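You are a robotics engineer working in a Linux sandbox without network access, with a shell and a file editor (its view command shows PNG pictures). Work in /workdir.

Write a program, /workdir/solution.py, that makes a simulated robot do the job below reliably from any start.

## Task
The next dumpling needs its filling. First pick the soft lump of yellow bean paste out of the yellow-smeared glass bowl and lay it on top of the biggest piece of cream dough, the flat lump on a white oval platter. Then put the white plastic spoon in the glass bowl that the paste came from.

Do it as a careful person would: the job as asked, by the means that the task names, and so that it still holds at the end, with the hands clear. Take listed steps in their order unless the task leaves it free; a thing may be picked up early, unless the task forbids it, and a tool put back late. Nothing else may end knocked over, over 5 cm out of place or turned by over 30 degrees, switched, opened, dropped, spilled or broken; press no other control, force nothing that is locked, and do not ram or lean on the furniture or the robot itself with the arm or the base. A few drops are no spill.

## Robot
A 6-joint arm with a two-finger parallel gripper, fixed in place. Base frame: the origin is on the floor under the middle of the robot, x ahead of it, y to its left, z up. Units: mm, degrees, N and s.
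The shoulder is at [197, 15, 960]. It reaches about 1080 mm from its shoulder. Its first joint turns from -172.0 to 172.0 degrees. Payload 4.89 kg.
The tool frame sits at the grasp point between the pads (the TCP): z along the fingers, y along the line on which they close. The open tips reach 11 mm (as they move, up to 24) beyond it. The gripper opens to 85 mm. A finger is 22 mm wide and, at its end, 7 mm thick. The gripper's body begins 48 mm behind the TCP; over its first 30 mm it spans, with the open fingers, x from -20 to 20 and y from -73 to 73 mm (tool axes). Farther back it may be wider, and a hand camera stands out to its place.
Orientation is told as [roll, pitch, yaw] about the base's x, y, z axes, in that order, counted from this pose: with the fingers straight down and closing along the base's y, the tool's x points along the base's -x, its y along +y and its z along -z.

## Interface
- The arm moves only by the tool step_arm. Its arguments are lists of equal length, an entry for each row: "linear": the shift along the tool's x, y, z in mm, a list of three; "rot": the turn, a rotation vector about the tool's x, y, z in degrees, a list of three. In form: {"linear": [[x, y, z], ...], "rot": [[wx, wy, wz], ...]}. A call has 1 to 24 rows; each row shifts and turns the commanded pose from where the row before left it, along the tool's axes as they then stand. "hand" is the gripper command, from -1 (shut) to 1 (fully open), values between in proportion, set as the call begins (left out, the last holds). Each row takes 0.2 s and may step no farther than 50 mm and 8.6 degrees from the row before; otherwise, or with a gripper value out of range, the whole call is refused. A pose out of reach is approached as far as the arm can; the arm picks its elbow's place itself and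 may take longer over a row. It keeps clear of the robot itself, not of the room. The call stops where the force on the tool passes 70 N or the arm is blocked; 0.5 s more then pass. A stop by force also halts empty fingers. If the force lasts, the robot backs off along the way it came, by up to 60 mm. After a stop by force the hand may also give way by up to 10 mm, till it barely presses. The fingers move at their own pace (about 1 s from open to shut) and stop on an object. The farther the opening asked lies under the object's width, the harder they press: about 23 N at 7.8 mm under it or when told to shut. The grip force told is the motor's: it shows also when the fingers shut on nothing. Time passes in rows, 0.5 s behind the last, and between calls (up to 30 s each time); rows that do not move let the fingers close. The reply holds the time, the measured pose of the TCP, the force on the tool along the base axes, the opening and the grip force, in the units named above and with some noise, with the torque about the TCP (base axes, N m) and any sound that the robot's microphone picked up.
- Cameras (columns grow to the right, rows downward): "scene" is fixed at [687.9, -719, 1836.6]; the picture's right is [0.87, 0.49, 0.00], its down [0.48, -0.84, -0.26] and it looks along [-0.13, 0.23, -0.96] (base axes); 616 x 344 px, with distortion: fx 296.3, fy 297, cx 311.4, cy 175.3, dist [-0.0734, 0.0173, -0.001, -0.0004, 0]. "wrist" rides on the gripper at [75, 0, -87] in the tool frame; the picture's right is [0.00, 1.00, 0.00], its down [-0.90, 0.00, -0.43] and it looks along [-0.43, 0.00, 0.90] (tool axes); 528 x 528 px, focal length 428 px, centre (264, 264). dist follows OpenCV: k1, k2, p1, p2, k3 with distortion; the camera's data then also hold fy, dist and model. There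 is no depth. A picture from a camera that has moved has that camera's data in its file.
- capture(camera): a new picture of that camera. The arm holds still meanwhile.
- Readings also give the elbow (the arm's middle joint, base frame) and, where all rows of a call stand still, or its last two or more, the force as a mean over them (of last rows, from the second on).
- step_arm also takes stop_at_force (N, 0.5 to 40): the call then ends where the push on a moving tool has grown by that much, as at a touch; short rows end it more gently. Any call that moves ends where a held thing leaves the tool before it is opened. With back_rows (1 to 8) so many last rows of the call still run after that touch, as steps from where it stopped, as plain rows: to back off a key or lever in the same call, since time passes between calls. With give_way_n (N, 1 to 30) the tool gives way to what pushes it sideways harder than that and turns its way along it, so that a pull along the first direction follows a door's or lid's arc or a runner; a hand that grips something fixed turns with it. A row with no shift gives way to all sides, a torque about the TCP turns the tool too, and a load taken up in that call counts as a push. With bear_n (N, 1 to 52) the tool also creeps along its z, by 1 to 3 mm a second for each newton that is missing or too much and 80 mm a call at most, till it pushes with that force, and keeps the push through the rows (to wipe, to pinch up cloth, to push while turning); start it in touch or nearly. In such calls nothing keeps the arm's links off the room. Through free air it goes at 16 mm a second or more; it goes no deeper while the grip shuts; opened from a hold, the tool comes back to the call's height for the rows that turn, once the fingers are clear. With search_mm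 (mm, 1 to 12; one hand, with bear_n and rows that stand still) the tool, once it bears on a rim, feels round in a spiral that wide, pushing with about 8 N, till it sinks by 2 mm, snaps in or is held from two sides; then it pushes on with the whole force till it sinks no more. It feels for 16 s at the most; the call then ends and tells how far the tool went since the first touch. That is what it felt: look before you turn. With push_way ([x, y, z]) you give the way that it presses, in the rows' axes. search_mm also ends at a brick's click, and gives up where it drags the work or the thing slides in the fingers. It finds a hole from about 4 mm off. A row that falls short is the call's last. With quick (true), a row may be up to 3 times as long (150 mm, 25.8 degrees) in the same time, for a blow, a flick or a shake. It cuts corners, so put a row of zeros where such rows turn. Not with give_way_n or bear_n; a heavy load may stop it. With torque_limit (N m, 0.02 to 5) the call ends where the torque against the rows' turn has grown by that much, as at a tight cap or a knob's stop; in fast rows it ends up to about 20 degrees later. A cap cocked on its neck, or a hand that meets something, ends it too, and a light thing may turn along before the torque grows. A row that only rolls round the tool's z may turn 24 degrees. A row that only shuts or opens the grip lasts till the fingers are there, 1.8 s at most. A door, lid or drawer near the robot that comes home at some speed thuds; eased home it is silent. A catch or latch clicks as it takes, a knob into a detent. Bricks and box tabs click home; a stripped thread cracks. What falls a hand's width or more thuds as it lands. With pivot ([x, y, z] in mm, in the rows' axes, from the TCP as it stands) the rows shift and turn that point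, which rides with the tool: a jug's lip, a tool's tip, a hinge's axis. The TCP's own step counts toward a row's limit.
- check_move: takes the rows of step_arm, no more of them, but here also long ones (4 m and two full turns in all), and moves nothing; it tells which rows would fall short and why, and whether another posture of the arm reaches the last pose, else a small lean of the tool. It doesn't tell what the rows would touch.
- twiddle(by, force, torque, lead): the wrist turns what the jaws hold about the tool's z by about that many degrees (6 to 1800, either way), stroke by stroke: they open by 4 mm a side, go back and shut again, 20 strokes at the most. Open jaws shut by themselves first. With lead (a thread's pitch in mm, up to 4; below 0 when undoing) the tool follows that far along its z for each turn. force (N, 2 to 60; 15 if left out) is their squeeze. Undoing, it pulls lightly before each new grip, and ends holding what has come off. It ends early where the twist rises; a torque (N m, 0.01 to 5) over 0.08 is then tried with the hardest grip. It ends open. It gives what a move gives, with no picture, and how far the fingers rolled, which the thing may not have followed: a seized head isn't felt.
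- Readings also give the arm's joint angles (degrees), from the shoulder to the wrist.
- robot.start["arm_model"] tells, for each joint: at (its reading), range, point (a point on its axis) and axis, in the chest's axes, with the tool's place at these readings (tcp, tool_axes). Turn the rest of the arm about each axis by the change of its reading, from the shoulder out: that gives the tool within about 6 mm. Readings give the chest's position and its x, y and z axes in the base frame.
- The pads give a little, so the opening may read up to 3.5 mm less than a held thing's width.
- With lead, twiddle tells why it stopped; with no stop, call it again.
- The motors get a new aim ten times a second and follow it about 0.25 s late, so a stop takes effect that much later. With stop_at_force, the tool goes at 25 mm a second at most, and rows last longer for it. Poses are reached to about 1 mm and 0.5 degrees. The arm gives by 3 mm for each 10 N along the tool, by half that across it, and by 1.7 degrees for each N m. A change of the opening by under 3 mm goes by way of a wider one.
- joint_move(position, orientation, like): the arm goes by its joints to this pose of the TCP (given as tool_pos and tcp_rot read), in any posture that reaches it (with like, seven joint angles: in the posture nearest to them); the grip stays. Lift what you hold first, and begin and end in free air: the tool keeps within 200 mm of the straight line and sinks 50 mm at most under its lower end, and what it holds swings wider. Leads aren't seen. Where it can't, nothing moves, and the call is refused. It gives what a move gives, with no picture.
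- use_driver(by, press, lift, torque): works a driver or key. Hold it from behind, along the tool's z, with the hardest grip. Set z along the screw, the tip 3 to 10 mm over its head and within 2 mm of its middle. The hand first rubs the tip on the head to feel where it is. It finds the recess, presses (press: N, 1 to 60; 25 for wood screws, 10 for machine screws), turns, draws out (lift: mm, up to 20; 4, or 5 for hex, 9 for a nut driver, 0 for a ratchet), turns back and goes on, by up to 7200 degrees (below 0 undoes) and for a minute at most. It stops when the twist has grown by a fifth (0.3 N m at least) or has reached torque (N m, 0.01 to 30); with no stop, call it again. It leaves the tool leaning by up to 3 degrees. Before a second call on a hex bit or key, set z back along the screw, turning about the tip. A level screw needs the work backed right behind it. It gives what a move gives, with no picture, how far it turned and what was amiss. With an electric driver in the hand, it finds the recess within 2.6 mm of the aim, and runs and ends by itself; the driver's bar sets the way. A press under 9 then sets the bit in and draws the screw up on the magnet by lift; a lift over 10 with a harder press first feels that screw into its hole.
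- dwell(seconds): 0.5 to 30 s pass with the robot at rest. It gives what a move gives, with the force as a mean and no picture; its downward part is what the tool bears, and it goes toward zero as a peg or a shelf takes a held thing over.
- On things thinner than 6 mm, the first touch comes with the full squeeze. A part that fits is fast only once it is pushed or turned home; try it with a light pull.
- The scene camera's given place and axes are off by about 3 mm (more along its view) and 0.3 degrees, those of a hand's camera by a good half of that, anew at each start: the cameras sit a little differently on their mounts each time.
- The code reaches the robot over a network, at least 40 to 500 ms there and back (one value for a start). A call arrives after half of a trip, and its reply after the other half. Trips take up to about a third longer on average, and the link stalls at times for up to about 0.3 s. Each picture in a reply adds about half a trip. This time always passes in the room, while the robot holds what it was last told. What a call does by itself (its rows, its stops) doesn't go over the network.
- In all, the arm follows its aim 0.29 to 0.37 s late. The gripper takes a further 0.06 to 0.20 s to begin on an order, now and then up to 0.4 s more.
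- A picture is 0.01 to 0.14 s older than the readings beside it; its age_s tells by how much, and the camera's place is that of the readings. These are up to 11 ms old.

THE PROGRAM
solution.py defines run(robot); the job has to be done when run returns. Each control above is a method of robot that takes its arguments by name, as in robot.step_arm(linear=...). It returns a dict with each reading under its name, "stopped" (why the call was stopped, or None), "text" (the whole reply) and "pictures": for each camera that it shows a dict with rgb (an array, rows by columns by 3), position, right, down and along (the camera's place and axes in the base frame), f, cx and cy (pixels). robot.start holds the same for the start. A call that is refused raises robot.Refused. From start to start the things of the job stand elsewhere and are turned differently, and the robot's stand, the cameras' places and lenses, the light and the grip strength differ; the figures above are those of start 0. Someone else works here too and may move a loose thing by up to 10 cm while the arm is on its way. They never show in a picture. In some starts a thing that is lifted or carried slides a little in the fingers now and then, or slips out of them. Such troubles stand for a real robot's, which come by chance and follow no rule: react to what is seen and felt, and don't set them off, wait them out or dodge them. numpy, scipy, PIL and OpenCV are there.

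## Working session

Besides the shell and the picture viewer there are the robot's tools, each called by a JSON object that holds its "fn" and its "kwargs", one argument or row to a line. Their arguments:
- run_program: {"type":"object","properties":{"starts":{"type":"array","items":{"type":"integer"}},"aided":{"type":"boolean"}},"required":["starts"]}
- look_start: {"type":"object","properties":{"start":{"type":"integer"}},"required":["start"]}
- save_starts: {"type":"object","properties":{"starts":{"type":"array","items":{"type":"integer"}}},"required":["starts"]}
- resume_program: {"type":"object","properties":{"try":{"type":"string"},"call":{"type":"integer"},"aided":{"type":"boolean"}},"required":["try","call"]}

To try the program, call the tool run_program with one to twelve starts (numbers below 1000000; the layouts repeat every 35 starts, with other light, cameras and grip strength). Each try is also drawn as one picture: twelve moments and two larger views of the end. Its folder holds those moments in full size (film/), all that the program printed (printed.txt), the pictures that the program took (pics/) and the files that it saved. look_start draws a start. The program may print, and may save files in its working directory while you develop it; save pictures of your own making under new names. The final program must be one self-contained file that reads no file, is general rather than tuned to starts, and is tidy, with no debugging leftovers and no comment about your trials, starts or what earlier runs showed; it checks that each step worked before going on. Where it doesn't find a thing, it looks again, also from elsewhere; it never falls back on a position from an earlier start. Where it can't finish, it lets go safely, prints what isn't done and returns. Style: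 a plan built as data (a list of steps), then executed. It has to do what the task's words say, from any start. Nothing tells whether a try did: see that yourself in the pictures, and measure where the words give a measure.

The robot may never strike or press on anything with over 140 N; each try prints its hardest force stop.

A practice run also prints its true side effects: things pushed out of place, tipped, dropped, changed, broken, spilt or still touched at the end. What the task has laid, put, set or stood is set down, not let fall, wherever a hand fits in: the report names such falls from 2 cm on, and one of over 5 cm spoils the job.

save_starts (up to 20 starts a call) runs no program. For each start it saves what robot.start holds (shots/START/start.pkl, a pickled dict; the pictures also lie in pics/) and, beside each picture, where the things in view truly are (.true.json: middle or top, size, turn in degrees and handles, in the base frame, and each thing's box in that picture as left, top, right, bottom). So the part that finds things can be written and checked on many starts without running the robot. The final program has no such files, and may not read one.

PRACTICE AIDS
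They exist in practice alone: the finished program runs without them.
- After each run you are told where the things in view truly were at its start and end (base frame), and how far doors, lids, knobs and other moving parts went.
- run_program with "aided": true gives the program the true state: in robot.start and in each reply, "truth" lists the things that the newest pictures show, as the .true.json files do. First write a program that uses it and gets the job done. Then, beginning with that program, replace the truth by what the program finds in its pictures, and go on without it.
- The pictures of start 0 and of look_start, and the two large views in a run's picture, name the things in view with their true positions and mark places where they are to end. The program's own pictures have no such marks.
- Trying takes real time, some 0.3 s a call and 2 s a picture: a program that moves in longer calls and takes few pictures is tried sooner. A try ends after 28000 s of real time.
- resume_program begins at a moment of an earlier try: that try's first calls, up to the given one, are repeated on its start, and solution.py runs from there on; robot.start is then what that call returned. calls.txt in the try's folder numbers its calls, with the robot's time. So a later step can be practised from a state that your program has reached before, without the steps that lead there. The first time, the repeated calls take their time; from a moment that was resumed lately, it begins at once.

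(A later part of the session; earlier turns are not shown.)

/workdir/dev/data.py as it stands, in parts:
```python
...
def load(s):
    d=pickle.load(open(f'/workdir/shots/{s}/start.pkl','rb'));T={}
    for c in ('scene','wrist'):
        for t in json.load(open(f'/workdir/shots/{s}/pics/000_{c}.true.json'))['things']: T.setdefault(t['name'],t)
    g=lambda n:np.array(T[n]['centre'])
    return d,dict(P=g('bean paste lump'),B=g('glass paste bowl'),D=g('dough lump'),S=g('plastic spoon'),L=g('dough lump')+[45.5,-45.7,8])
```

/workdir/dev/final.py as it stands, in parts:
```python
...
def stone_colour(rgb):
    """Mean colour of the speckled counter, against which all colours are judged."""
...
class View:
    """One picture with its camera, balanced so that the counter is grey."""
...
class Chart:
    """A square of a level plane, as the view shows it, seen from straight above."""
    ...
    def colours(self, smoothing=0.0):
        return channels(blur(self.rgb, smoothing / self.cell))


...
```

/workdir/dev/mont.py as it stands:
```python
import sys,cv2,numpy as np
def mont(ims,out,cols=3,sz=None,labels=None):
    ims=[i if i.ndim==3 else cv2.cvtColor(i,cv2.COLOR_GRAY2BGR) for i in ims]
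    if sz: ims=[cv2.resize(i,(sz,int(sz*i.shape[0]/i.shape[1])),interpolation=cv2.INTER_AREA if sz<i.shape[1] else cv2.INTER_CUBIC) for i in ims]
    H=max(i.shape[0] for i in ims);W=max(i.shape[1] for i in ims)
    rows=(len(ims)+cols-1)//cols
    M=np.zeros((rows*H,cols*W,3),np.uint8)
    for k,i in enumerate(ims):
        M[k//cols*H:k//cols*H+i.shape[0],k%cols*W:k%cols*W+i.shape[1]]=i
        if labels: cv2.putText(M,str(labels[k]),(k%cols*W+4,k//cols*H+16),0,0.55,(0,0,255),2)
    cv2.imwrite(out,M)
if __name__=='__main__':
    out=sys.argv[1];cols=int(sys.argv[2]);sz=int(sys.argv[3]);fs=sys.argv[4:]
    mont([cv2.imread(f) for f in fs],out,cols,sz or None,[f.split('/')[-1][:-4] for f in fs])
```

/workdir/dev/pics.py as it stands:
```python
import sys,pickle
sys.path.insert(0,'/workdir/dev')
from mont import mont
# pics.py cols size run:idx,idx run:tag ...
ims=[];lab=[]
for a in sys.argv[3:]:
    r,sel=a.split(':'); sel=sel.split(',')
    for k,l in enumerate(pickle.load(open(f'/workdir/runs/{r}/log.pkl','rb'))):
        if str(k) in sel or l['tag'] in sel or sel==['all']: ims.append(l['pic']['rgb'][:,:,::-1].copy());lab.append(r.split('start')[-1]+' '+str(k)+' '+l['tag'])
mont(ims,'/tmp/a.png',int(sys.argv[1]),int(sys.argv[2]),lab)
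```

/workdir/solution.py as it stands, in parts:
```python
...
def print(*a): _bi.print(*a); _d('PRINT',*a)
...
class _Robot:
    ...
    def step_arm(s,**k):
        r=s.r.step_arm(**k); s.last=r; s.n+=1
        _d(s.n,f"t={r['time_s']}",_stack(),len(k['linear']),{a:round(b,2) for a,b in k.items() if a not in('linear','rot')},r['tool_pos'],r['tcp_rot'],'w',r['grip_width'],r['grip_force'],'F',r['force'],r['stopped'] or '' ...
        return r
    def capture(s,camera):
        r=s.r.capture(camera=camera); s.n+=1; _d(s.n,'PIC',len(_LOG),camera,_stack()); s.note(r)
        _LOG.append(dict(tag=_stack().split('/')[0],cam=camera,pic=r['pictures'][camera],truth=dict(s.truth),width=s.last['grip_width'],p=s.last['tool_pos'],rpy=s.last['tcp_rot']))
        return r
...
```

View /tmp/a.png

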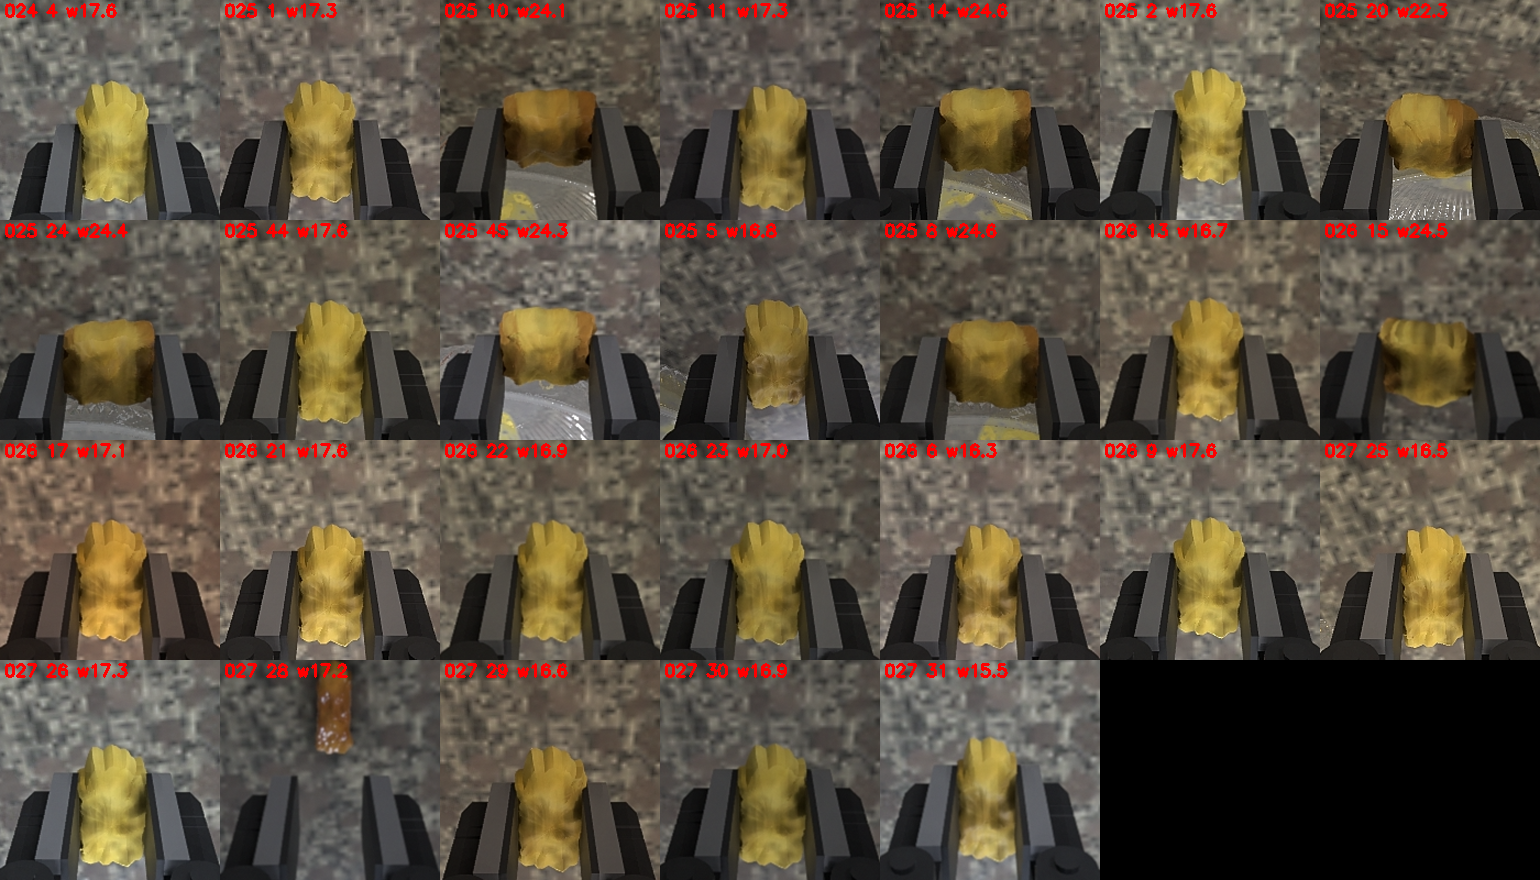

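```bash
cd /workdir && cat dev/exp_head.py; cat > /tmp/e1.py <<'E'

def run(robot):
    def so(w):
        r=robot.step_arm(linear=[[0,0,0]],rot=[[0,0,0]],hand=w/42.5-1)
        print(w,r['time_s'],r['grip_width'],r['grip_force'],r['stopped'])
    for w in (27.808,24.508,21.208,17.908): so(w)
    robot.capture(camera='wrist')
    r=robot.step_arm(linear=[[0,0,-10]]*4,rot=[[0,0,0]]*4); print(r['text'])
    robot.capture(camera='wrist')
E
cp /tmp/e1.py solution.py
```

```text
import pickle
def mk(robot,n):
    s=pickle.load(open(f'/workdir/shots/{n}/start.pkl','rb')) if False else None
    class A(Arm):
        def __init__(s,robot):
            s.robot=robot; s.reading=robot.start; s.base=np.array([0,0,960.]); s.take_bearings()
    return A(robot)
LOG=[]
def cap(robot,arm,tag,name='bean paste lump'):
    r=robot.capture(camera='wrist')
    t=[t['centre'] for t in r['truth'] if t['name']==name]
    print(tag,'t',arm.reading['time_s'],'w',arm.opening,arm.reading['grip_force'],'true',t,'tool',np.round(to_tool(arm.pose,np.array(t[0],float)),1) if t else None)
    LOG.append(dict(tag=tag,pic=r['pictures']['wrist'])); pickle.dump(LOG,open('log.pkl','wb'))
```

{"fn": "resume_program", "kwargs": {
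  "try": "027_start28",
  "call": 15
}}

```text
start 28: the program ran to its end; ended at 41 s after 7 calls; force stops 0; side effects: paste is still touched; picture: runs/028_start28/film.png
truly, at the start (base frame, mm): bean paste lump middle [635.0, -524.0, 805.0]; dough lump middle [642.0, -242.0, 810.0]; plastic spoon middle [753.0, -263.0, 823.0], turned -174.0 degrees; glass paste bowl middle [628.0, -691.0, 832.0], turned 178.0 degrees; dough piece middle [670.0, -245.0, 811.0]; dough piece middle [678.0, -263.0, 811.0]; oval platter middle [687.0, -288.0, 818.0], turned -150.0 degrees
truly, at the end (base frame, mm): bean paste lump middle [635.0, -524.0, 845.0]; dough lump middle [642.0, -242.0, 810.0]; plastic spoon middle [753.0, -263.0, 823.0], turned -174.0 degrees; glass paste bowl middle [628.0, -691.0, 832.0], turned 178.0 degrees; untied leaf parcel middle [704.0, -375.0, 811.0]; untied leaf parcel middle [736.0, -345.0, 810.0]; oval platter middle [687.0, -288.0, 818.0], turned -150.0 degrees; glass oil bowl middle [886.0, -544.0, 832.0], turned -135.0 degrees; dough piece middle [678.0, -263.0, 811.0]; dough piece middle [670.0, -245.0, 811.0]; leaf shred middle [943.0, -510.0, 801.0]; rice bowl middle [943.0, -417.0, 826.0], turned -135.0 degrees; banana leaf middle [938.0, -677.0, 801.0]; banana leaf middle [957.0, -691.0, 808.0]
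truly, parts that move: top island drawer unit drawer slides from 0 (shut) to 475 (open) mm: 0 at the start, 0 to 0 on the way, 0 at the end; second island drawer unit drawer slides from 0 (shut) to 475 (open) mm: 0 at the start, 0 to 0 on the way, 0 at the end
27.808 35.1 27.3 0.0 None
24.508 36.8 24.8 0.0 None
21.208 38.4 20.8 0.1 None
17.908 39.6 17.2 0.4 None
time_s: 41.3
tool_pos: [634.5, -522.7, 865.0]
tcp_rot: [0.2, 0.1, -50.9]
force: [0.5, 0.3, -0.7]
torque: [0.01, -0.01, 0.03]
grip_width: 16.9
grip_force: 0.5
joint angles: [-52.3, 45.5, 0.0, 67.1, 112.5, 89.8, -1.5]
elbow: [250.9, -236.7, 1257.6]
joints allow a turn about the tool's z of: [170.0, -170.0]
chest position: [0.2, 0.1, 960.0]
chest axes: [[1.0, 0.0, 0.0], [0.0, 1.0, 0.0], [0.0, 0.0, 1.0]]
```

```bash
cd /workdir && cat > /tmp/e1.py <<'E'
import pickle
def run(robot):
    L=[]
    def so(w):
        r=robot.step_arm(linear=[[0,0,0]],rot=[[0,0,0]],hand=w/42.5-1)
        print(w,r['time_s'],r['grip_width'],r['grip_force'],r['stopped'])
    def cap(tag):
        L.append(dict(tag=tag,pic=robot.capture(camera='wrist')['pictures']['wrist']))
    for w in (27.808,24.508,21.208,17.908): so(w)
    cap('17.9')
    for w in (14.6,11.3):
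        so(w); cap(str(w))
    so(28)
    r=robot.step_arm(linear=[[0,0,-20]]*4,rot=[[0,0,0]]*4)
    cap('up')
    pickle.dump(L,open('log.pkl','wb'))
E
cp /tmp/e1.py solution.py
cat > /tmp/t20.py <<'E'
import sys,pickle,numpy as np,cv2
sys.path.insert(0,'/workdir/dev')
import final as F
L=pickle.load(open('/workdir/runs/027_start28/log.pkl','rb'))
stone=F.stone_colour(L[0]['pic']['rgb'])
for k in (4,5,6,7):
    v=F.View(L[k]['pic'],stone)
    ch=F.Chart(v,np.array([635.,-524,806]),30,0.5)
    l,r,b=ch.colours(0.7)
    m=b<-0.42
    print(k,m.sum()*.25,np.percentile(r[m],[5,25,50,75,95]).round(2),np.percentile(b[m],[5,25,50,75,95]).round(2),np.percentile(l[m]-np.median(l),[5,50,95]).round(2))
    m=(r-b)>0.5
    print('  ',m.sum()*.25,cv2.minAreaRect(np.argwhere(m).astype(np.float32)*.5)[1])
E
python3 /tmp/t20.py
```

```text
4 677.25 [0.07 0.09 0.1  0.11 0.13] [-0.75 -0.7  -0.66 -0.6  -0.48] [0.05 0.62 0.72]
   677.5 (21.133455276489258, 37.3817138671875)
5 310.25 [0.28 0.33 0.36 0.4  0.43] [-0.76 -0.66 -0.57 -0.5  -0.44] [-0.26 -0.05  0.18]
   470.75 (15.087388038635254, 42.34929656982422)
6 284.0 [0.28 0.32 0.36 0.4  0.44] [-0.66 -0.62 -0.58 -0.5  -0.44] [-0.23 -0.02  0.21]
   462.25 (14.49238109588623, 41.752655029296875)
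7 257.5 [0.28 0.32 0.36 0.41 0.43] [-0.65 -0.61 -0.56 -0.49 -0.43] [-0.24 -0.03  0.21]
   450.25 (14.517254829406738, 41.694618225097656)
```

{"fn": "resume_program", "kwargs": {
  "try": "027_start28",
  "call": 15
}}

```text
start 28: the program ran to its end; ended at 46 s after 12 calls; force stops 0; side effects: none; picture: runs/029_start28/film.png
truly, at the start (base frame, mm): bean paste lump middle [635.0, -524.0, 805.0]; dough lump middle [642.0, -242.0, 810.0]; plastic spoon middle [753.0, -263.0, 823.0], turned -174.0 degrees; glass paste bowl middle [628.0, -691.0, 832.0], turned 178.0 degrees; dough piece middle [670.0, -245.0, 811.0]; dough piece middle [678.0, -263.0, 811.0]; oval platter middle [687.0, -288.0, 818.0], turned -150.0 degrees
truly, at the end (base frame, mm): bean paste lump middle [636.0, -524.0, 806.0]; dough lump middle [642.0, -242.0, 810.0]; plastic spoon middle [753.0, -263.0, 823.0], turned -174.0 degrees; glass paste bowl middle [628.0, -691.0, 832.0], turned 178.0 degrees; untied leaf parcel middle [704.0, -375.0, 811.0]; untied leaf parcel middle [736.0, -345.0, 810.0]; oval platter middle [687.0, -288.0, 818.0], turned -150.0 degrees; glass oil bowl middle [886.0, -544.0, 832.0], turned -135.0 degrees; dough piece middle [678.0, -263.0, 811.0]; dough piece middle [670.0, -245.0, 811.0]; leaf shred middle [943.0, -510.0, 801.0]; rice bowl middle [943.0, -417.0, 826.0], turned -135.0 degrees; banana leaf middle [938.0, -677.0, 801.0]; banana leaf middle [957.0, -691.0, 808.0]
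27.808 35.1 27.3 0.0 None
24.508 36.8 24.8 0.0 None
21.208 38.5 20.8 0.1 None
17.908 39.6 17.2 0.4 None
14.6 41.0 13.7 1.1 None
11.3 42.3 11.4 1.0 None
28 43.8 27.9 0.1 None
```

```bash
cd /workdir && python3 dev/pics.py 3 500 029_start28:all
```

```text
(no output)
```

View /tmp/a.png

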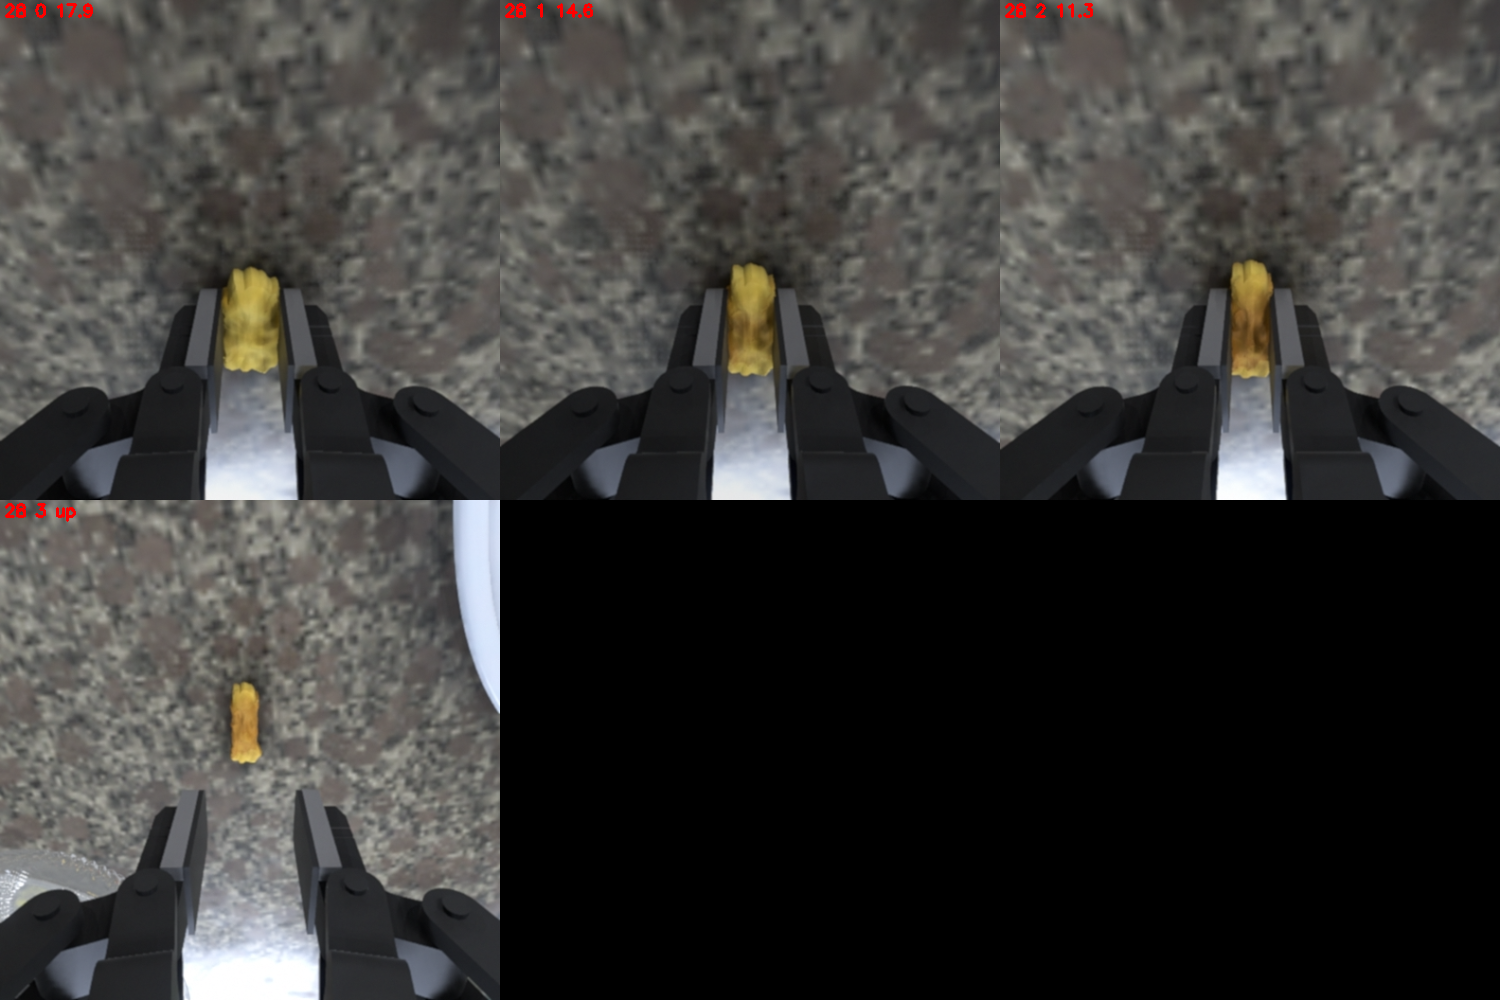

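```bash
cd /workdir && cat > /tmp/e1.py <<'E'
import pickle,time,random
def run(robot):
    L=[]; f=open('debug.txt','w'); T=[0]
    def so(w):
        r=robot.step_arm(linear=[[0,0,0]],rot=[[0,0,0]],hand=w/42.5-1)
        print('%.1f>%.1f(%.1f,%.1fs)%s'%(w,r['grip_width'],r['grip_force'],r['time_s']-T[0],'STOP' if r['stopped'] else ''),end='  ',file=f,flush=True); T[0]=r['time_s']
    def cap(tag):
        L.append(dict(tag=tag,pic=robot.capture(camera='wrist')['pictures']['wrist']))
    time.sleep(0.13)
    for k in range(60):
        for w in (24.508,21.208,17.908): so(w)
        print(file=f)
        if k%10==0: cap(str(k))
    so(0); cap('shut')
    so(28)
    r=robot.step_arm(linear=[[0,0,-20]]*4,rot=[[0,0,0]]*4)
    cap('up')
    pickle.dump(L,open('log.pkl','wb'))
E
cp /tmp/e1.py solution.py
```

```text
(no output)
```

{"fn": "resume_program", "kwargs": {
  "try": "027_start28",
  "call": 15
}}

```text
start 28: the program ran to its end; ended at 309 s after 191 calls; force stops 0; side effects: none; picture: runs/030_start28/film.png
truly, at the start (base frame, mm): bean paste lump middle [635.0, -524.0, 805.0]; dough lump middle [642.0, -242.0, 810.0]; plastic spoon middle [753.0, -263.0, 823.0], turned -174.0 degrees; glass paste bowl middle [628.0, -691.0, 832.0], turned 178.0 degrees; dough piece middle [670.0, -245.0, 811.0]; dough piece middle [678.0, -263.0, 811.0]; oval platter middle [687.0, -288.0, 818.0], turned -150.0 degrees
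truly, at the end (base frame, mm): bean paste lump middle [626.0, -535.0, 804.0]; dough lump middle [642.0, -242.0, 810.0]; plastic spoon middle [753.0, -263.0, 823.0], turned -174.0 degrees; glass paste bowl middle [628.0, -691.0, 832.0], turned 178.0 degrees; untied leaf parcel middle [704.0, -375.0, 811.0]; untied leaf parcel middle [736.0, -345.0, 810.0]; oval platter middle [687.0, -288.0, 818.0], turned -150.0 degrees; glass oil bowl middle [886.0, -544.0, 832.0], turned -135.0 degrees; dough piece middle [678.0, -263.0, 811.0]; dough piece middle [670.0, -245.0, 811.0]; leaf shred middle [943.0, -510.0, 801.0]; rice bowl middle [943.0, -417.0, 826.0], turned -135.0 degrees; banana leaf middle [938.0, -677.0, 801.0]; banana leaf middle [957.0, -691.0, 808.0]
```

```bash
cd /workdir && cat runs/030_start28/debug.txt; python3 dev/pics.py 4 380 030_start28:all
```

```text
24.5>24.5(0.0,35.2s)  21.2>21.2(0.0,1.7s)  17.9>17.6(0.1,1.9s)STOP  
24.5>24.9(0.1,1.3s)  21.2>21.7(0.1,1.6s)  17.9>18.2(0.1,1.7s)  
24.5>23.9(0.0,1.2s)  21.2>21.4(0.0,1.6s)  17.9>17.9(0.1,1.7s)  
24.5>24.6(0.0,1.2s)  21.2>21.1(0.0,1.7s)  17.9>18.6(0.0,1.6s)  
24.5>24.6(0.1,1.4s)  21.2>21.2(0.1,1.7s)  17.9>18.5(0.0,1.6s)  
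24.5>24.4(0.0,1.2s)  21.2>21.5(0.1,1.7s)  17.9>18.5(0.0,1.6s)  
24.5>24.0(0.0,1.2s)  21.2>21.0(0.0,1.7s)  17.9>18.5(0.0,1.6s)  
24.5>24.5(0.0,1.4s)  21.2>21.1(0.0,1.8s)  17.9>18.1(0.1,1.6s)  
24.5>24.5(0.1,1.4s)  21.2>21.4(0.1,1.7s)  17.9>18.3(0.0,1.6s)  
24.5>24.6(0.1,1.2s)  21.2>20.9(0.1,1.7s)  17.9>18.3(0.0,1.6s)  
24.5>24.3(0.1,1.2s)  21.2>20.9(0.1,1.7s)  17.9>18.1(0.1,1.6s)  
24.5>24.5(0.1,1.3s)  21.2>21.4(0.1,1.7s)  17.9>18.6(0.1,1.7s)  
24.5>24.3(0.1,1.2s)  21.2>21.3(0.1,1.6s)  17.9>18.5(0.1,1.7s)  
24.5>24.7(0.1,1.2s)  21.2>21.2(0.0,1.6s)  17.9>18.4(0.0,1.7s)  
24.5>24.6(0.0,1.2s)  21.2>21.5(0.1,1.6s)  17.9>18.4(0.1,1.7s)  
24.5>24.3(0.1,1.2s)  21.2>21.5(0.0,1.6s)  17.9>18.3(0.0,1.7s)  
24.5>24.5(0.0,1.2s)  21.2>21.5(0.1,1.7s)  17.9>18.3(0.1,1.6s)  
24.5>24.6(0.1,1.2s)  21.2>21.7(0.0,1.7s)  17.9>17.5(0.0,1.6s)  
24.5>24.5(0.1,1.2s)  21.2>21.6(0.1,1.6s)  17.9>17.7(0.0,1.8s)  
24.5>24.4(0.0,1.2s)  21.2>21.4(0.1,1.7s)  17.9>17.8(0.1,1.7s)  
24.5>24.3(0.1,1.3s)  21.2>21.7(0.0,1.7s)  17.9>17.6(0.0,1.6s)  
24.5>24.4(0.1,1.5s)  21.2>21.9(0.0,1.7s)  17.9>17.6(0.0,1.7s)  
24.5>24.3(0.1,1.1s)  21.2>21.6(0.0,1.7s)  17.9>17.9(0.0,1.7s)  
24.5>24.8(0.0,1.2s)  21.2>20.5(0.1,1.6s)  17.9>18.0(0.1,1.7s)  
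24.5>25.0(0.0,1.2s)  21.2>21.0(0.1,1.6s)  17.9>18.0(0.1,1.7s)  
24.5>24.5(0.0,1.1s)  21.2>21.0(0.1,1.7s)  17.9>18.3(0.0,1.7s)  
24.5>25.1(0.0,1.1s)  21.2>20.8(0.0,1.7s)  17.9>18.3(0.1,1.7s)  
24.5>25.3(0.1,1.1s)  21.2>21.4(0.1,1.7s)  17.9>18.0(0.1,1.0s)  
24.5>25.1(0.2,1.1s)  21.2>21.5(0.1,1.9s)  17.9>18.2(0.0,1.0s)  
24.5>24.3(0.0,1.2s)  21.2>21.5(0.0,1.6s)  17.9>17.2(0.1,1.7s)  
24.5>24.6(0.0,1.2s)  21.2>21.8(0.0,1.6s)  17.9>17.5(0.0,1.7s)  
24.5>24.2(0.1,1.5s)  21.2>21.6(0.0,1.0s)  17.9>17.7(0.0,1.6s)  
24.5>24.5(0.0,1.2s)  21.2>21.3(0.0,1.7s)  17.9>18.1(0.0,1.6s)  
24.5>25.0(0.1,1.2s)  21.2>20.9(0.1,1.7s)  17.9>17.9(0.0,1.7s)  
24.5>24.9(0.0,1.1s)  21.2>21.4(0.1,1.7s)  17.9>17.7(0.0,1.7s)  
24.5>24.7(0.1,1.1s)  21.2>21.7(0.0,1.7s)  17.9>17.5(0.1,1.7s)  
24.5>24.8(0.1,1.3s)  21.2>21.6(0.0,1.7s)  17.9>17.4(0.0,1.7s)  
24.5>24.7(0.0,1.1s)  21.2>21.5(0.0,1.7s)  17.9>17.9(0.0,1.7s)  
24.5>24.8(0.1,1.1s)  21.2>21.3(0.1,1.7s)  17.9>17.9(0.1,1.7s)  
24.5>23.9(0.1,1.1s)  21.2>21.1(0.1,1.7s)  17.9>17.8(0.1,1.7s)  
24.5>24.3(0.0,1.1s)  21.2>21.2(0.1,1.7s)  17.9>18.5(0.0,1.7s)  
24.5>24.3(0.1,1.3s)  21.2>20.9(0.1,1.7s)  17.9>18.6(0.0,1.6s)  
24.5>24.3(0.1,1.2s)  21.2>20.9(0.0,1.7s)  17.9>18.2(0.1,1.6s)  
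24.5>24.2(0.1,1.2s)  21.2>21.5(0.0,1.6s)  17.9>18.4(0.0,1.7s)  
24.5>24.4(0.0,1.2s)  21.2>21.3(0.0,1.6s)  17.9>18.4(0.1,1.7s)  
24.5>24.3(0.0,1.2s)  21.2>21.1(0.1,1.6s)  17.9>18.3(0.0,1.7s)  
24.5>24.5(0.0,1.2s)  21.2>21.2(0.1,1.7s)  17.9>18.5(0.1,1.6s)  
24.5>24.0(0.0,1.2s)  21.2>21.3(0.1,1.7s)  17.9>18.2(0.1,1.6s)  
24.5>24.4(0.1,1.2s)  21.2>21.1(0.0,1.8s)  17.9>18.5(0.0,1.7s)  
24.5>24.4(0.1,1.1s)  21.2>21.1(0.1,1.7s)  17.9>18.5(0.1,1.7s)  
24.5>24.0(0.1,1.1s)  21.2>21.3(0.0,1.7s)  17.9>18.4(0.2,1.7s)  
24.5>24.3(0.0,1.3s)  21.2>21.2(0.1,1.6s)  17.9>18.6(0.0,1.7s)  
24.5>24.5(0.0,1.2s)  21.2>21.7(0.1,1.6s)  17.9>18.3(0.1,1.7s)  
24.5>24.5(0.1,1.2s)  21.2>21.8(0.1,1.6s)  17.9>18.5(0.2,1.7s)  
24.5>24.4(0.0,1.6s)  21.2>21.5(0.2,1.6s)  17.9>17.6(0.0,1.0s)  
24.5>24.8(0.0,1.2s)  21.2>21.6(0.1,1.6s)  17.9>17.4(0.0,1.7s)  
24.5>24.9(0.0,1.2s)  21.2>21.5(0.0,1.6s)  17.9>17.8(0.0,1.7s)  
24.5>24.8(0.0,1.2s)  21.2>21.4(0.1,1.6s)  17.9>17.7(0.1,1.7s)  
24.5>24.8(0.0,1.2s)  21.2>21.8(0.0,1.6s)  17.9>17.6(0.1,1.7s)  
24.5>24.8(0.0,1.2s)  21.2>21.6(0.1,1.6s)  17.9>17.6(0.1,1.7s)  
0.0>1.4(21.0,1.4s)  28.0>28.3(0.1,1.5s)  
```

View /tmp/a.png

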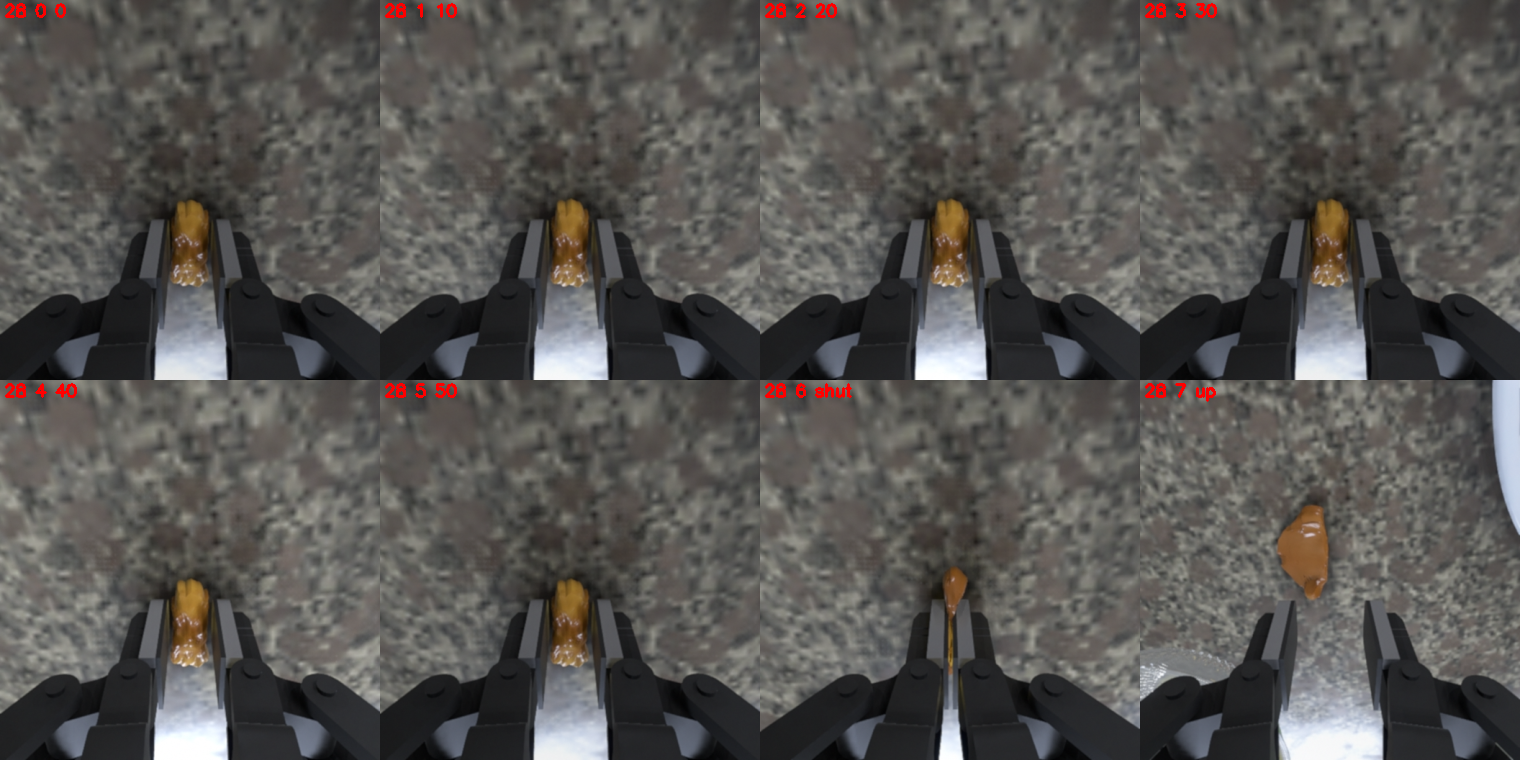

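```bash
cd /workdir && cat > /tmp/e1.py <<'E'
import pickle,time,random
def run(robot):
    L=[]; f=open('debug.txt','w'); T=[0]
    def so(w,show=True,lin=0):
        r=robot.step_arm(linear=[[lin,0,0]],rot=[[0,0,0]],hand=w/42.5-1)
        if show: print('%+.1f(%.1fs)%s'%(r['grip_width']-w,r['time_s']-T[0],'STOP' if r['stopped'] else ''),end=' ',file=f,flush=True)
        T[0]=r['time_s']
    robot.step_arm(linear=[[0,0,-20]]*2,rot=[[0,0,0]]*2)
    for d in (0.5,1,2,2.8,3.1,3.3,3.6,4,4.5,5,6,8,12):
        print('\nstep',d,end=': ',file=f)
        for k in range(6):
            so(17.9+d+6,False); so(17.9+d,False); so(17.9)
        print(' moving:',end=' ',file=f)
        for k in range(3):
            so(17.9+d+6,False); so(17.9+d,False); so(17.9,lin=0.3*(-1)**k)
E
cp /tmp/e1.py solution.py
```

```text
(no output)
```

{"fn": "resume_program", "kwargs": {
  "try": "027_start28",
  "call": 15
}}

```text
start 28: the program ran to its end; ended at 499 s after 352 calls; force stops 0; side effects: none; picture: runs/031_start28/film.png
truly, at the start (base frame, mm): bean paste lump middle [635.0, -524.0, 805.0]; dough lump middle [642.0, -242.0, 810.0]; plastic spoon middle [753.0, -263.0, 823.0], turned -174.0 degrees; glass paste bowl middle [628.0, -691.0, 832.0], turned 178.0 degrees; dough piece middle [670.0, -245.0, 811.0]; dough piece middle [678.0, -263.0, 811.0]; oval platter middle [687.0, -288.0, 818.0], turned -150.0 degrees
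truly, at the end (base frame, mm): bean paste lump middle [635.0, -524.0, 805.0]; dough lump middle [642.0, -242.0, 810.0]; plastic spoon middle [753.0, -263.0, 823.0], turned -174.0 degrees; glass paste bowl middle [628.0, -691.0, 832.0], turned 178.0 degrees; untied leaf parcel middle [704.0, -375.0, 811.0]; untied leaf parcel middle [736.0, -345.0, 810.0]; oval platter middle [687.0, -288.0, 818.0], turned -150.0 degrees; glass oil bowl middle [886.0, -544.0, 832.0], turned -135.0 degrees; dough piece middle [678.0, -263.0, 811.0]; dough piece middle [670.0, -245.0, 811.0]; leaf shred middle [943.0, -510.0, 801.0]; rice bowl middle [943.0, -417.0, 826.0], turned -135.0 degrees; banana leaf middle [938.0, -677.0, 801.0]; banana leaf middle [957.0, -691.0, 808.0]
```

```bash
cd /workdir && cat runs/031_start28/debug.txt
```

```text
step 0.5: +0.9(0.9s) +0.8(1.0s) +0.8(1.0s) +1.0(0.9s) +0.9(1.0s) +0.9(1.0s)  moving: +1.0(1.0s) +1.0(1.0s) +0.9(1.0s) 
step 1: +1.0(0.9s) +0.2(1.0s) +0.6(1.0s) +0.5(0.9s) +0.5(0.9s) +0.3(0.9s)  moving: +0.5(1.0s) +0.8(1.0s) +0.3(0.9s) 
step 2: +0.1(1.7s) -0.2(1.7s) -0.1(1.7s) -0.3(1.7s) +0.2(1.7s) +0.0(1.7s)  moving: +0.2(1.6s) +0.2(1.7s) +0.8(1.7s) 
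step 2.8: +0.2(1.7s) +0.2(1.7s) +0.0(1.6s) +0.1(1.0s) +0.0(1.0s) -0.4(1.7s)  moving: -0.6(1.7s) -0.2(1.7s) -0.3(1.6s) 
step 3.1: +0.7(1.7s) +0.2(1.7s) +0.5(1.6s) +0.5(1.6s) +0.4(1.6s) +0.7(1.6s)  moving: +0.4(1.7s) +0.6(1.7s) +0.4(1.7s) 
step 3.3: +0.5(1.7s) +0.5(1.7s) -0.3(1.7s) -0.3(1.7s) +0.4(1.7s) +0.5(1.7s)  moving: +0.4(1.7s) +0.3(1.7s) +0.0(1.6s) 
step 3.6: +0.0(1.6s) +0.1(1.6s) +0.1(1.7s) +0.2(1.0s) +0.2(1.7s) +0.1(1.7s)  moving: +0.1(1.6s) +0.1(1.1s) +0.5(1.9s) 
step 4: +0.7(1.2s) +0.3(1.9s) +0.5(1.4s) +0.3(1.2s) +0.1(1.2s) -0.1(1.2s)  moving: +0.2(1.7s) +0.0(1.2s) +0.2(1.9s) 
step 4.5: +0.3(1.1s) +0.0(1.1s) +0.1(1.2s) +0.0(1.1s) +0.4(1.2s) -0.2(1.2s)  moving: +0.3(1.2s) +0.5(1.9s) +0.4(1.2s) 
step 5: +0.4(1.2s) +0.0(1.1s) +0.0(1.1s) +0.2(1.1s) +0.1(1.8s) +0.2(1.2s)  moving: +0.1(1.9s) -0.4(1.2s) -0.4(1.2s) 
step 6: -0.3(1.1s) -0.4(1.1s) -0.3(1.2s) -0.2(1.4s) -0.3(1.2s) +0.3(1.8s)  moving: +0.5(1.5s) +0.7(1.1s) +0.2(1.6s) 
step 8: +0.4(1.4s) +0.5(1.1s) +0.4(1.2s) +0.5(1.2s) +0.7(1.4s) +0.6(1.4s)  moving: +0.5(1.2s) +0.2(1.2s) +0.4(1.2s) 
step 12: +0.2(1.3s) -0.4(1.3s) -0.2(1.4s) -0.3(1.4s) -0.5(1.4s) -0.4(1.4s)  moving: -0.3(1.2s) -0.4(1.6s) -0.6(1.4s) 
```

```bash
cd /workdir && cat > /tmp/e1.py <<'E'
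import pickle,time,random
def run(robot):
    L=[]; f=open('debug.txt','w'); T=[0]; R=random.Random(1)
    def so(w,tag=None):
        r=robot.step_arm(linear=[[0,0,0]],rot=[[0,0,0]],hand=w/42.5-1)
        if tag: print(tag,'%.1f %+.1f %.1f %.1f %s'%(w,r['grip_width']-w,r['grip_force'],r['time_s']-T[0],'STOP' if r['stopped'] else '-'),file=f,flush=True)
        T[0]=r['time_s']
    def turn(s):
        so(50)
        robot.step_arm(linear=[[0,0,-25],[0,0,0],[0,0,0],[0,0,0],[0,0,0],[0,0,0],[0,0,12],[0,0,13]],rot=[[0,0,0]]+[[0,0,s*22.5]]*4+[[0,0,0]]*3)
    for cyc in range(14):
        asks=[17.9,15.7,13.5] if cyc==0 else [35.5,33.3,31.1,28.9,26.7,24.5,22.3,20.1,17.9]
        for w in asks:
            d=R.choice([3.3,4.8,12])
            so(w+d+5); so(w+d); time.sleep(R.random()*0.1); so(w,'%d d%.1f'%(cyc,d))
        L.append(dict(tag=str(cyc),pic=robot.capture(camera='wrist')['pictures']['wrist']))
        turn((-1)**cyc)
    pickle.dump(L,open('log.pkl','wb'))
E
cp /tmp/e1.py solution.py
```

```text
(no output)
```

{"fn": "resume_program", "kwargs": {
  "try": "027_start28",
  "call": 15
}}

```text
start 28: the program ran to its end; ended at 582 s after 402 calls; force stops 0; side effects: none; picture: runs/032_start28/film.png
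truly, at the start (base frame, mm): bean paste lump middle [635.0, -524.0, 805.0]; dough lump middle [642.0, -242.0, 810.0]; plastic spoon middle [753.0, -263.0, 823.0], turned -174.0 degrees; glass paste bowl middle [628.0, -691.0, 832.0], turned 178.0 degrees; dough piece middle [670.0, -245.0, 811.0]; dough piece middle [678.0, -263.0, 811.0]; oval platter middle [687.0, -288.0, 818.0], turned -150.0 degrees
truly, at the end (base frame, mm): bean paste lump middle [635.0, -525.0, 811.0]; dough lump middle [642.0, -242.0, 810.0]; plastic spoon middle [753.0, -263.0, 823.0], turned -174.0 degrees; glass paste bowl middle [628.0, -691.0, 832.0], turned 178.0 degrees; untied leaf parcel middle [704.0, -375.0, 811.0]; untied leaf parcel middle [736.0, -345.0, 810.0]; oval platter middle [687.0, -288.0, 818.0], turned -150.0 degrees; glass oil bowl middle [886.0, -544.0, 832.0], turned -135.0 degrees; dough piece middle [678.0, -263.0, 811.0]; dough piece middle [670.0, -245.0, 811.0]; leaf shred middle [943.0, -510.0, 801.0]; rice bowl middle [943.0, -417.0, 826.0], turned -135.0 degrees; banana leaf middle [938.0, -677.0, 801.0]; banana leaf middle [957.0, -691.0, 808.0]
```

```bash
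cd /workdir && awk '$5>=0.25 || $7=="STOP" || $4<-0.9' runs/032_start28/debug.txt | sort -s -k2,2 | awk '{printf "%s | ", $0; if(NR%3==0) print ""}'; python3 dev/pics.py 7 220 032_start28:all
```

```text
3 d12.0 20.1 -2.1 0.3 1.6 - | 0 d3.3 17.9 +1.3 0.1 1.9 STOP | 1 d3.3 33.3 -2.1 0.1 1.7 - | 
1 d3.3 26.7 +0.0 0.3 1.8 - | 1 d3.3 22.3 +0.2 0.4 1.7 - | 1 d3.3 20.1 -1.9 0.9 1.4 - | 
1 d3.3 17.9 -0.6 0.8 1.1 - | 2 d3.3 17.9 -1.6 0.1 1.2 - | 5 d3.3 20.1 +0.0 0.3 1.7 - | 
5 d3.3 17.9 -1.3 0.3 1.3 - | 8 d3.3 17.9 -0.3 0.1 1.8 STOP | 11 d3.3 17.9 -2.0 0.4 1.7 - | 
0 d4.8 13.5 +1.2 0.1 1.8 STOP | 1 d4.8 35.5 -2.5 0.6 1.3 - | 1 d4.8 28.9 -2.3 0.2 1.2 - | 
1 d4.8 24.5 -3.0 0.4 1.2 - | 2 d4.8 20.1 +0.2 0.5 1.2 - | 3 d4.8 17.9 -0.1 0.4 1.4 - | 
4 d4.8 17.9 +0.0 0.7 1.2 - | 9 d4.8 17.9 -0.9 0.6 1.4 - | 13 d4.8 17.9 +0.6 0.4 2.0 - | 
```

View /tmp/a.png

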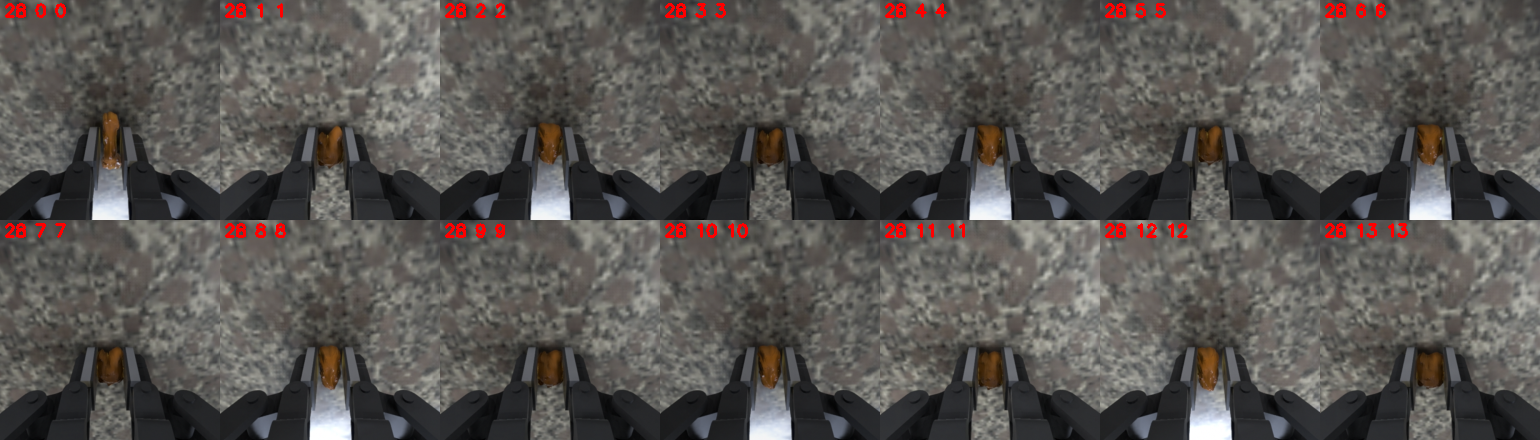

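```bash
cd /workdir && cat > /tmp/e2.py <<'E'
import pickle,time,numpy as np
def run(robot):
    L=[]; T=[robot.start['time_s']]
    def so(w):
        r=robot.step_arm(linear=[[0,0,0]],rot=[[0,0,0]],hand=w/42.5-1)
        print('%.1f %+.1f %.1f %.1fs %s'%(w,r['grip_width']-w,r['grip_force'],r['time_s']-T[0],'STOP' if r['stopped'] else '-'),end=' | '); T[0]=r['time_s']
    time.sleep(SLEEP)
    for w in ASKS: so(w)
    r=robot.step_arm(linear=[[0,0,-10]]*6,rot=[[0,0,0]]*6)
    L.append(dict(tag=str(ASKS),pic=robot.capture(camera='wrist')['pictures']['wrist']))
    pickle.dump(L,open('log.pkl','wb'))
E
mk(){ (echo "SLEEP=$1; ASKS=[$2]"; cat /tmp/e2.py) > solution.py; }; mk 0.13 "17.9"; declare -f mk > /tmp/mk.sh
```

```text
(no output)
```

{"fn": "resume_program", "kwargs": {
  "try": "027_start28",
  "call": 15
}}

```text
start 28: the program ran to its end; ended at 38 s after 3 calls; force stops 0; side effects: paste is still touched; picture: runs/033_start28/film.png
truly, at the start (base frame, mm): bean paste lump middle [635.0, -524.0, 805.0]; dough lump middle [642.0, -242.0, 810.0]; plastic spoon middle [753.0, -263.0, 823.0], turned -174.0 degrees; glass paste bowl middle [628.0, -691.0, 832.0], turned 178.0 degrees; dough piece middle [670.0, -245.0, 811.0]; dough piece middle [678.0, -263.0, 811.0]; oval platter middle [687.0, -288.0, 818.0], turned -150.0 degrees
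truly, at the end (base frame, mm): bean paste lump middle [636.0, -524.0, 865.0]; dough lump middle [642.0, -242.0, 810.0]; plastic spoon middle [753.0, -263.0, 823.0], turned -174.0 degrees; glass paste bowl middle [628.0, -691.0, 832.0], turned 178.0 degrees; untied leaf parcel middle [704.0, -375.0, 811.0]; untied leaf parcel middle [736.0, -345.0, 810.0]; oval platter middle [687.0, -288.0, 818.0], turned -150.0 degrees; glass oil bowl middle [886.0, -544.0, 832.0], turned -135.0 degrees; dough piece middle [678.0, -263.0, 811.0]; dough piece middle [670.0, -245.0, 811.0]; leaf shred middle [943.0, -510.0, 801.0]; rice bowl middle [943.0, -417.0, 826.0], turned -135.0 degrees; banana leaf middle [938.0, -677.0, 801.0]; banana leaf middle [957.0, -691.0, 808.0]
17.9 -0.2 0.3 1.5s - |
```

```bash
cd /workdir && . /tmp/mk.sh && mk 0.13 "22.7,17.9"
```

```text
(no output)
```

{"fn": "resume_program", "kwargs": {
  "try": "027_start28",
  "call": 15
}}

```text
start 28: the program ran to its end; ended at 39 s after 4 calls; force stops 0; side effects: paste is still touched; picture: runs/034_start28/film.png
truly, at the start (base frame, mm): bean paste lump middle [635.0, -524.0, 805.0]; dough lump middle [642.0, -242.0, 810.0]; plastic spoon middle [753.0, -263.0, 823.0], turned -174.0 degrees; glass paste bowl middle [628.0, -691.0, 832.0], turned 178.0 degrees; dough piece middle [670.0, -245.0, 811.0]; dough piece middle [678.0, -263.0, 811.0]; oval platter middle [687.0, -288.0, 818.0], turned -150.0 degrees
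truly, at the end (base frame, mm): bean paste lump middle [637.0, -525.0, 865.0]; dough lump middle [642.0, -242.0, 810.0]; plastic spoon middle [753.0, -263.0, 823.0], turned -174.0 degrees; glass paste bowl middle [628.0, -691.0, 832.0], turned 178.0 degrees; untied leaf parcel middle [704.0, -375.0, 811.0]; untied leaf parcel middle [736.0, -345.0, 810.0]; oval platter middle [687.0, -288.0, 818.0], turned -150.0 degrees; glass oil bowl middle [886.0, -544.0, 832.0], turned -135.0 degrees; dough piece middle [678.0, -263.0, 811.0]; dough piece middle [670.0, -245.0, 811.0]; leaf shred middle [943.0, -510.0, 801.0]; rice bowl middle [943.0, -417.0, 826.0], turned -135.0 degrees; banana leaf middle [938.0, -677.0, 801.0]; banana leaf middle [957.0, -691.0, 808.0]
22.7 -0.2 0.0 1.3s - | 17.9 +0.1 0.3 2.1s - |
```

```bash
cd /workdir && . /tmp/mk.sh && mk 0.13 "23.6,20.3,17.0"
```

```text
(no output)
```

{"fn": "resume_program", "kwargs": {
  "try": "027_start28",
  "call": 15
}}

```text
start 28: the program ran to its end; ended at 41 s after 5 calls; force stops 0; side effects: none; picture: runs/035_start28/film.png
truly, at the start (base frame, mm): bean paste lump middle [635.0, -524.0, 805.0]; dough lump middle [642.0, -242.0, 810.0]; plastic spoon middle [753.0, -263.0, 823.0], turned -174.0 degrees; glass paste bowl middle [628.0, -691.0, 832.0], turned 178.0 degrees; dough piece middle [670.0, -245.0, 811.0]; dough piece middle [678.0, -263.0, 811.0]; oval platter middle [687.0, -288.0, 818.0], turned -150.0 degrees
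truly, at the end (base frame, mm): bean paste lump middle [636.0, -525.0, 806.0]; dough lump middle [642.0, -242.0, 810.0]; plastic spoon middle [753.0, -263.0, 823.0], turned -174.0 degrees; glass paste bowl middle [628.0, -691.0, 832.0], turned 178.0 degrees; untied leaf parcel middle [704.0, -375.0, 811.0]; untied leaf parcel middle [736.0, -345.0, 810.0]; oval platter middle [687.0, -288.0, 818.0], turned -150.0 degrees; glass oil bowl middle [886.0, -544.0, 832.0], turned -135.0 degrees; dough piece middle [678.0, -263.0, 811.0]; dough piece middle [670.0, -245.0, 811.0]; leaf shred middle [943.0, -510.0, 801.0]; rice bowl middle [943.0, -417.0, 826.0], turned -135.0 degrees; banana leaf middle [938.0, -677.0, 801.0]; banana leaf middle [957.0, -691.0, 808.0]
23.6 -0.3 0.0 1.3s - | 20.3 +0.5 0.0 1.7s - | 17.0 +0.6 0.1 1.7s STOP |
```

```bash
cd /workdir && . /tmp/mk.sh && mk 0.13 "25.6,22.3,19.0"
```

```text
(no output)
```

{"fn": "resume_program", "kwargs": {
  "try": "027_start28",
  "call": 15
}}

```text
start 28: the program ran to its end; ended at 41 s after 5 calls; force stops 0; side effects: paste is still touched; picture: runs/036_start28/film.png
truly, at the start (base frame, mm): bean paste lump middle [635.0, -524.0, 805.0]; dough lump middle [642.0, -242.0, 810.0]; plastic spoon middle [753.0, -263.0, 823.0], turned -174.0 degrees; glass paste bowl middle [628.0, -691.0, 832.0], turned 178.0 degrees; dough piece middle [670.0, -245.0, 811.0]; dough piece middle [678.0, -263.0, 811.0]; oval platter middle [687.0, -288.0, 818.0], turned -150.0 degrees
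truly, at the end (base frame, mm): bean paste lump middle [635.0, -524.0, 864.0]; dough lump middle [642.0, -242.0, 810.0]; plastic spoon middle [753.0, -263.0, 823.0], turned -174.0 degrees; glass paste bowl middle [628.0, -691.0, 832.0], turned 178.0 degrees; untied leaf parcel middle [704.0, -375.0, 811.0]; untied leaf parcel middle [736.0, -345.0, 810.0]; oval platter middle [687.0, -288.0, 818.0], turned -150.0 degrees; glass oil bowl middle [886.0, -544.0, 832.0], turned -135.0 degrees; dough piece middle [678.0, -263.0, 811.0]; dough piece middle [670.0, -245.0, 811.0]; leaf shred middle [943.0, -510.0, 801.0]; rice bowl middle [943.0, -417.0, 826.0], turned -135.0 degrees; banana leaf middle [938.0, -677.0, 801.0]; banana leaf middle [957.0, -691.0, 808.0]
25.6 -0.3 0.0 1.3s - | 22.3 +0.5 0.0 1.7s - | 19.0 -0.2 0.6 1.7s - |
```

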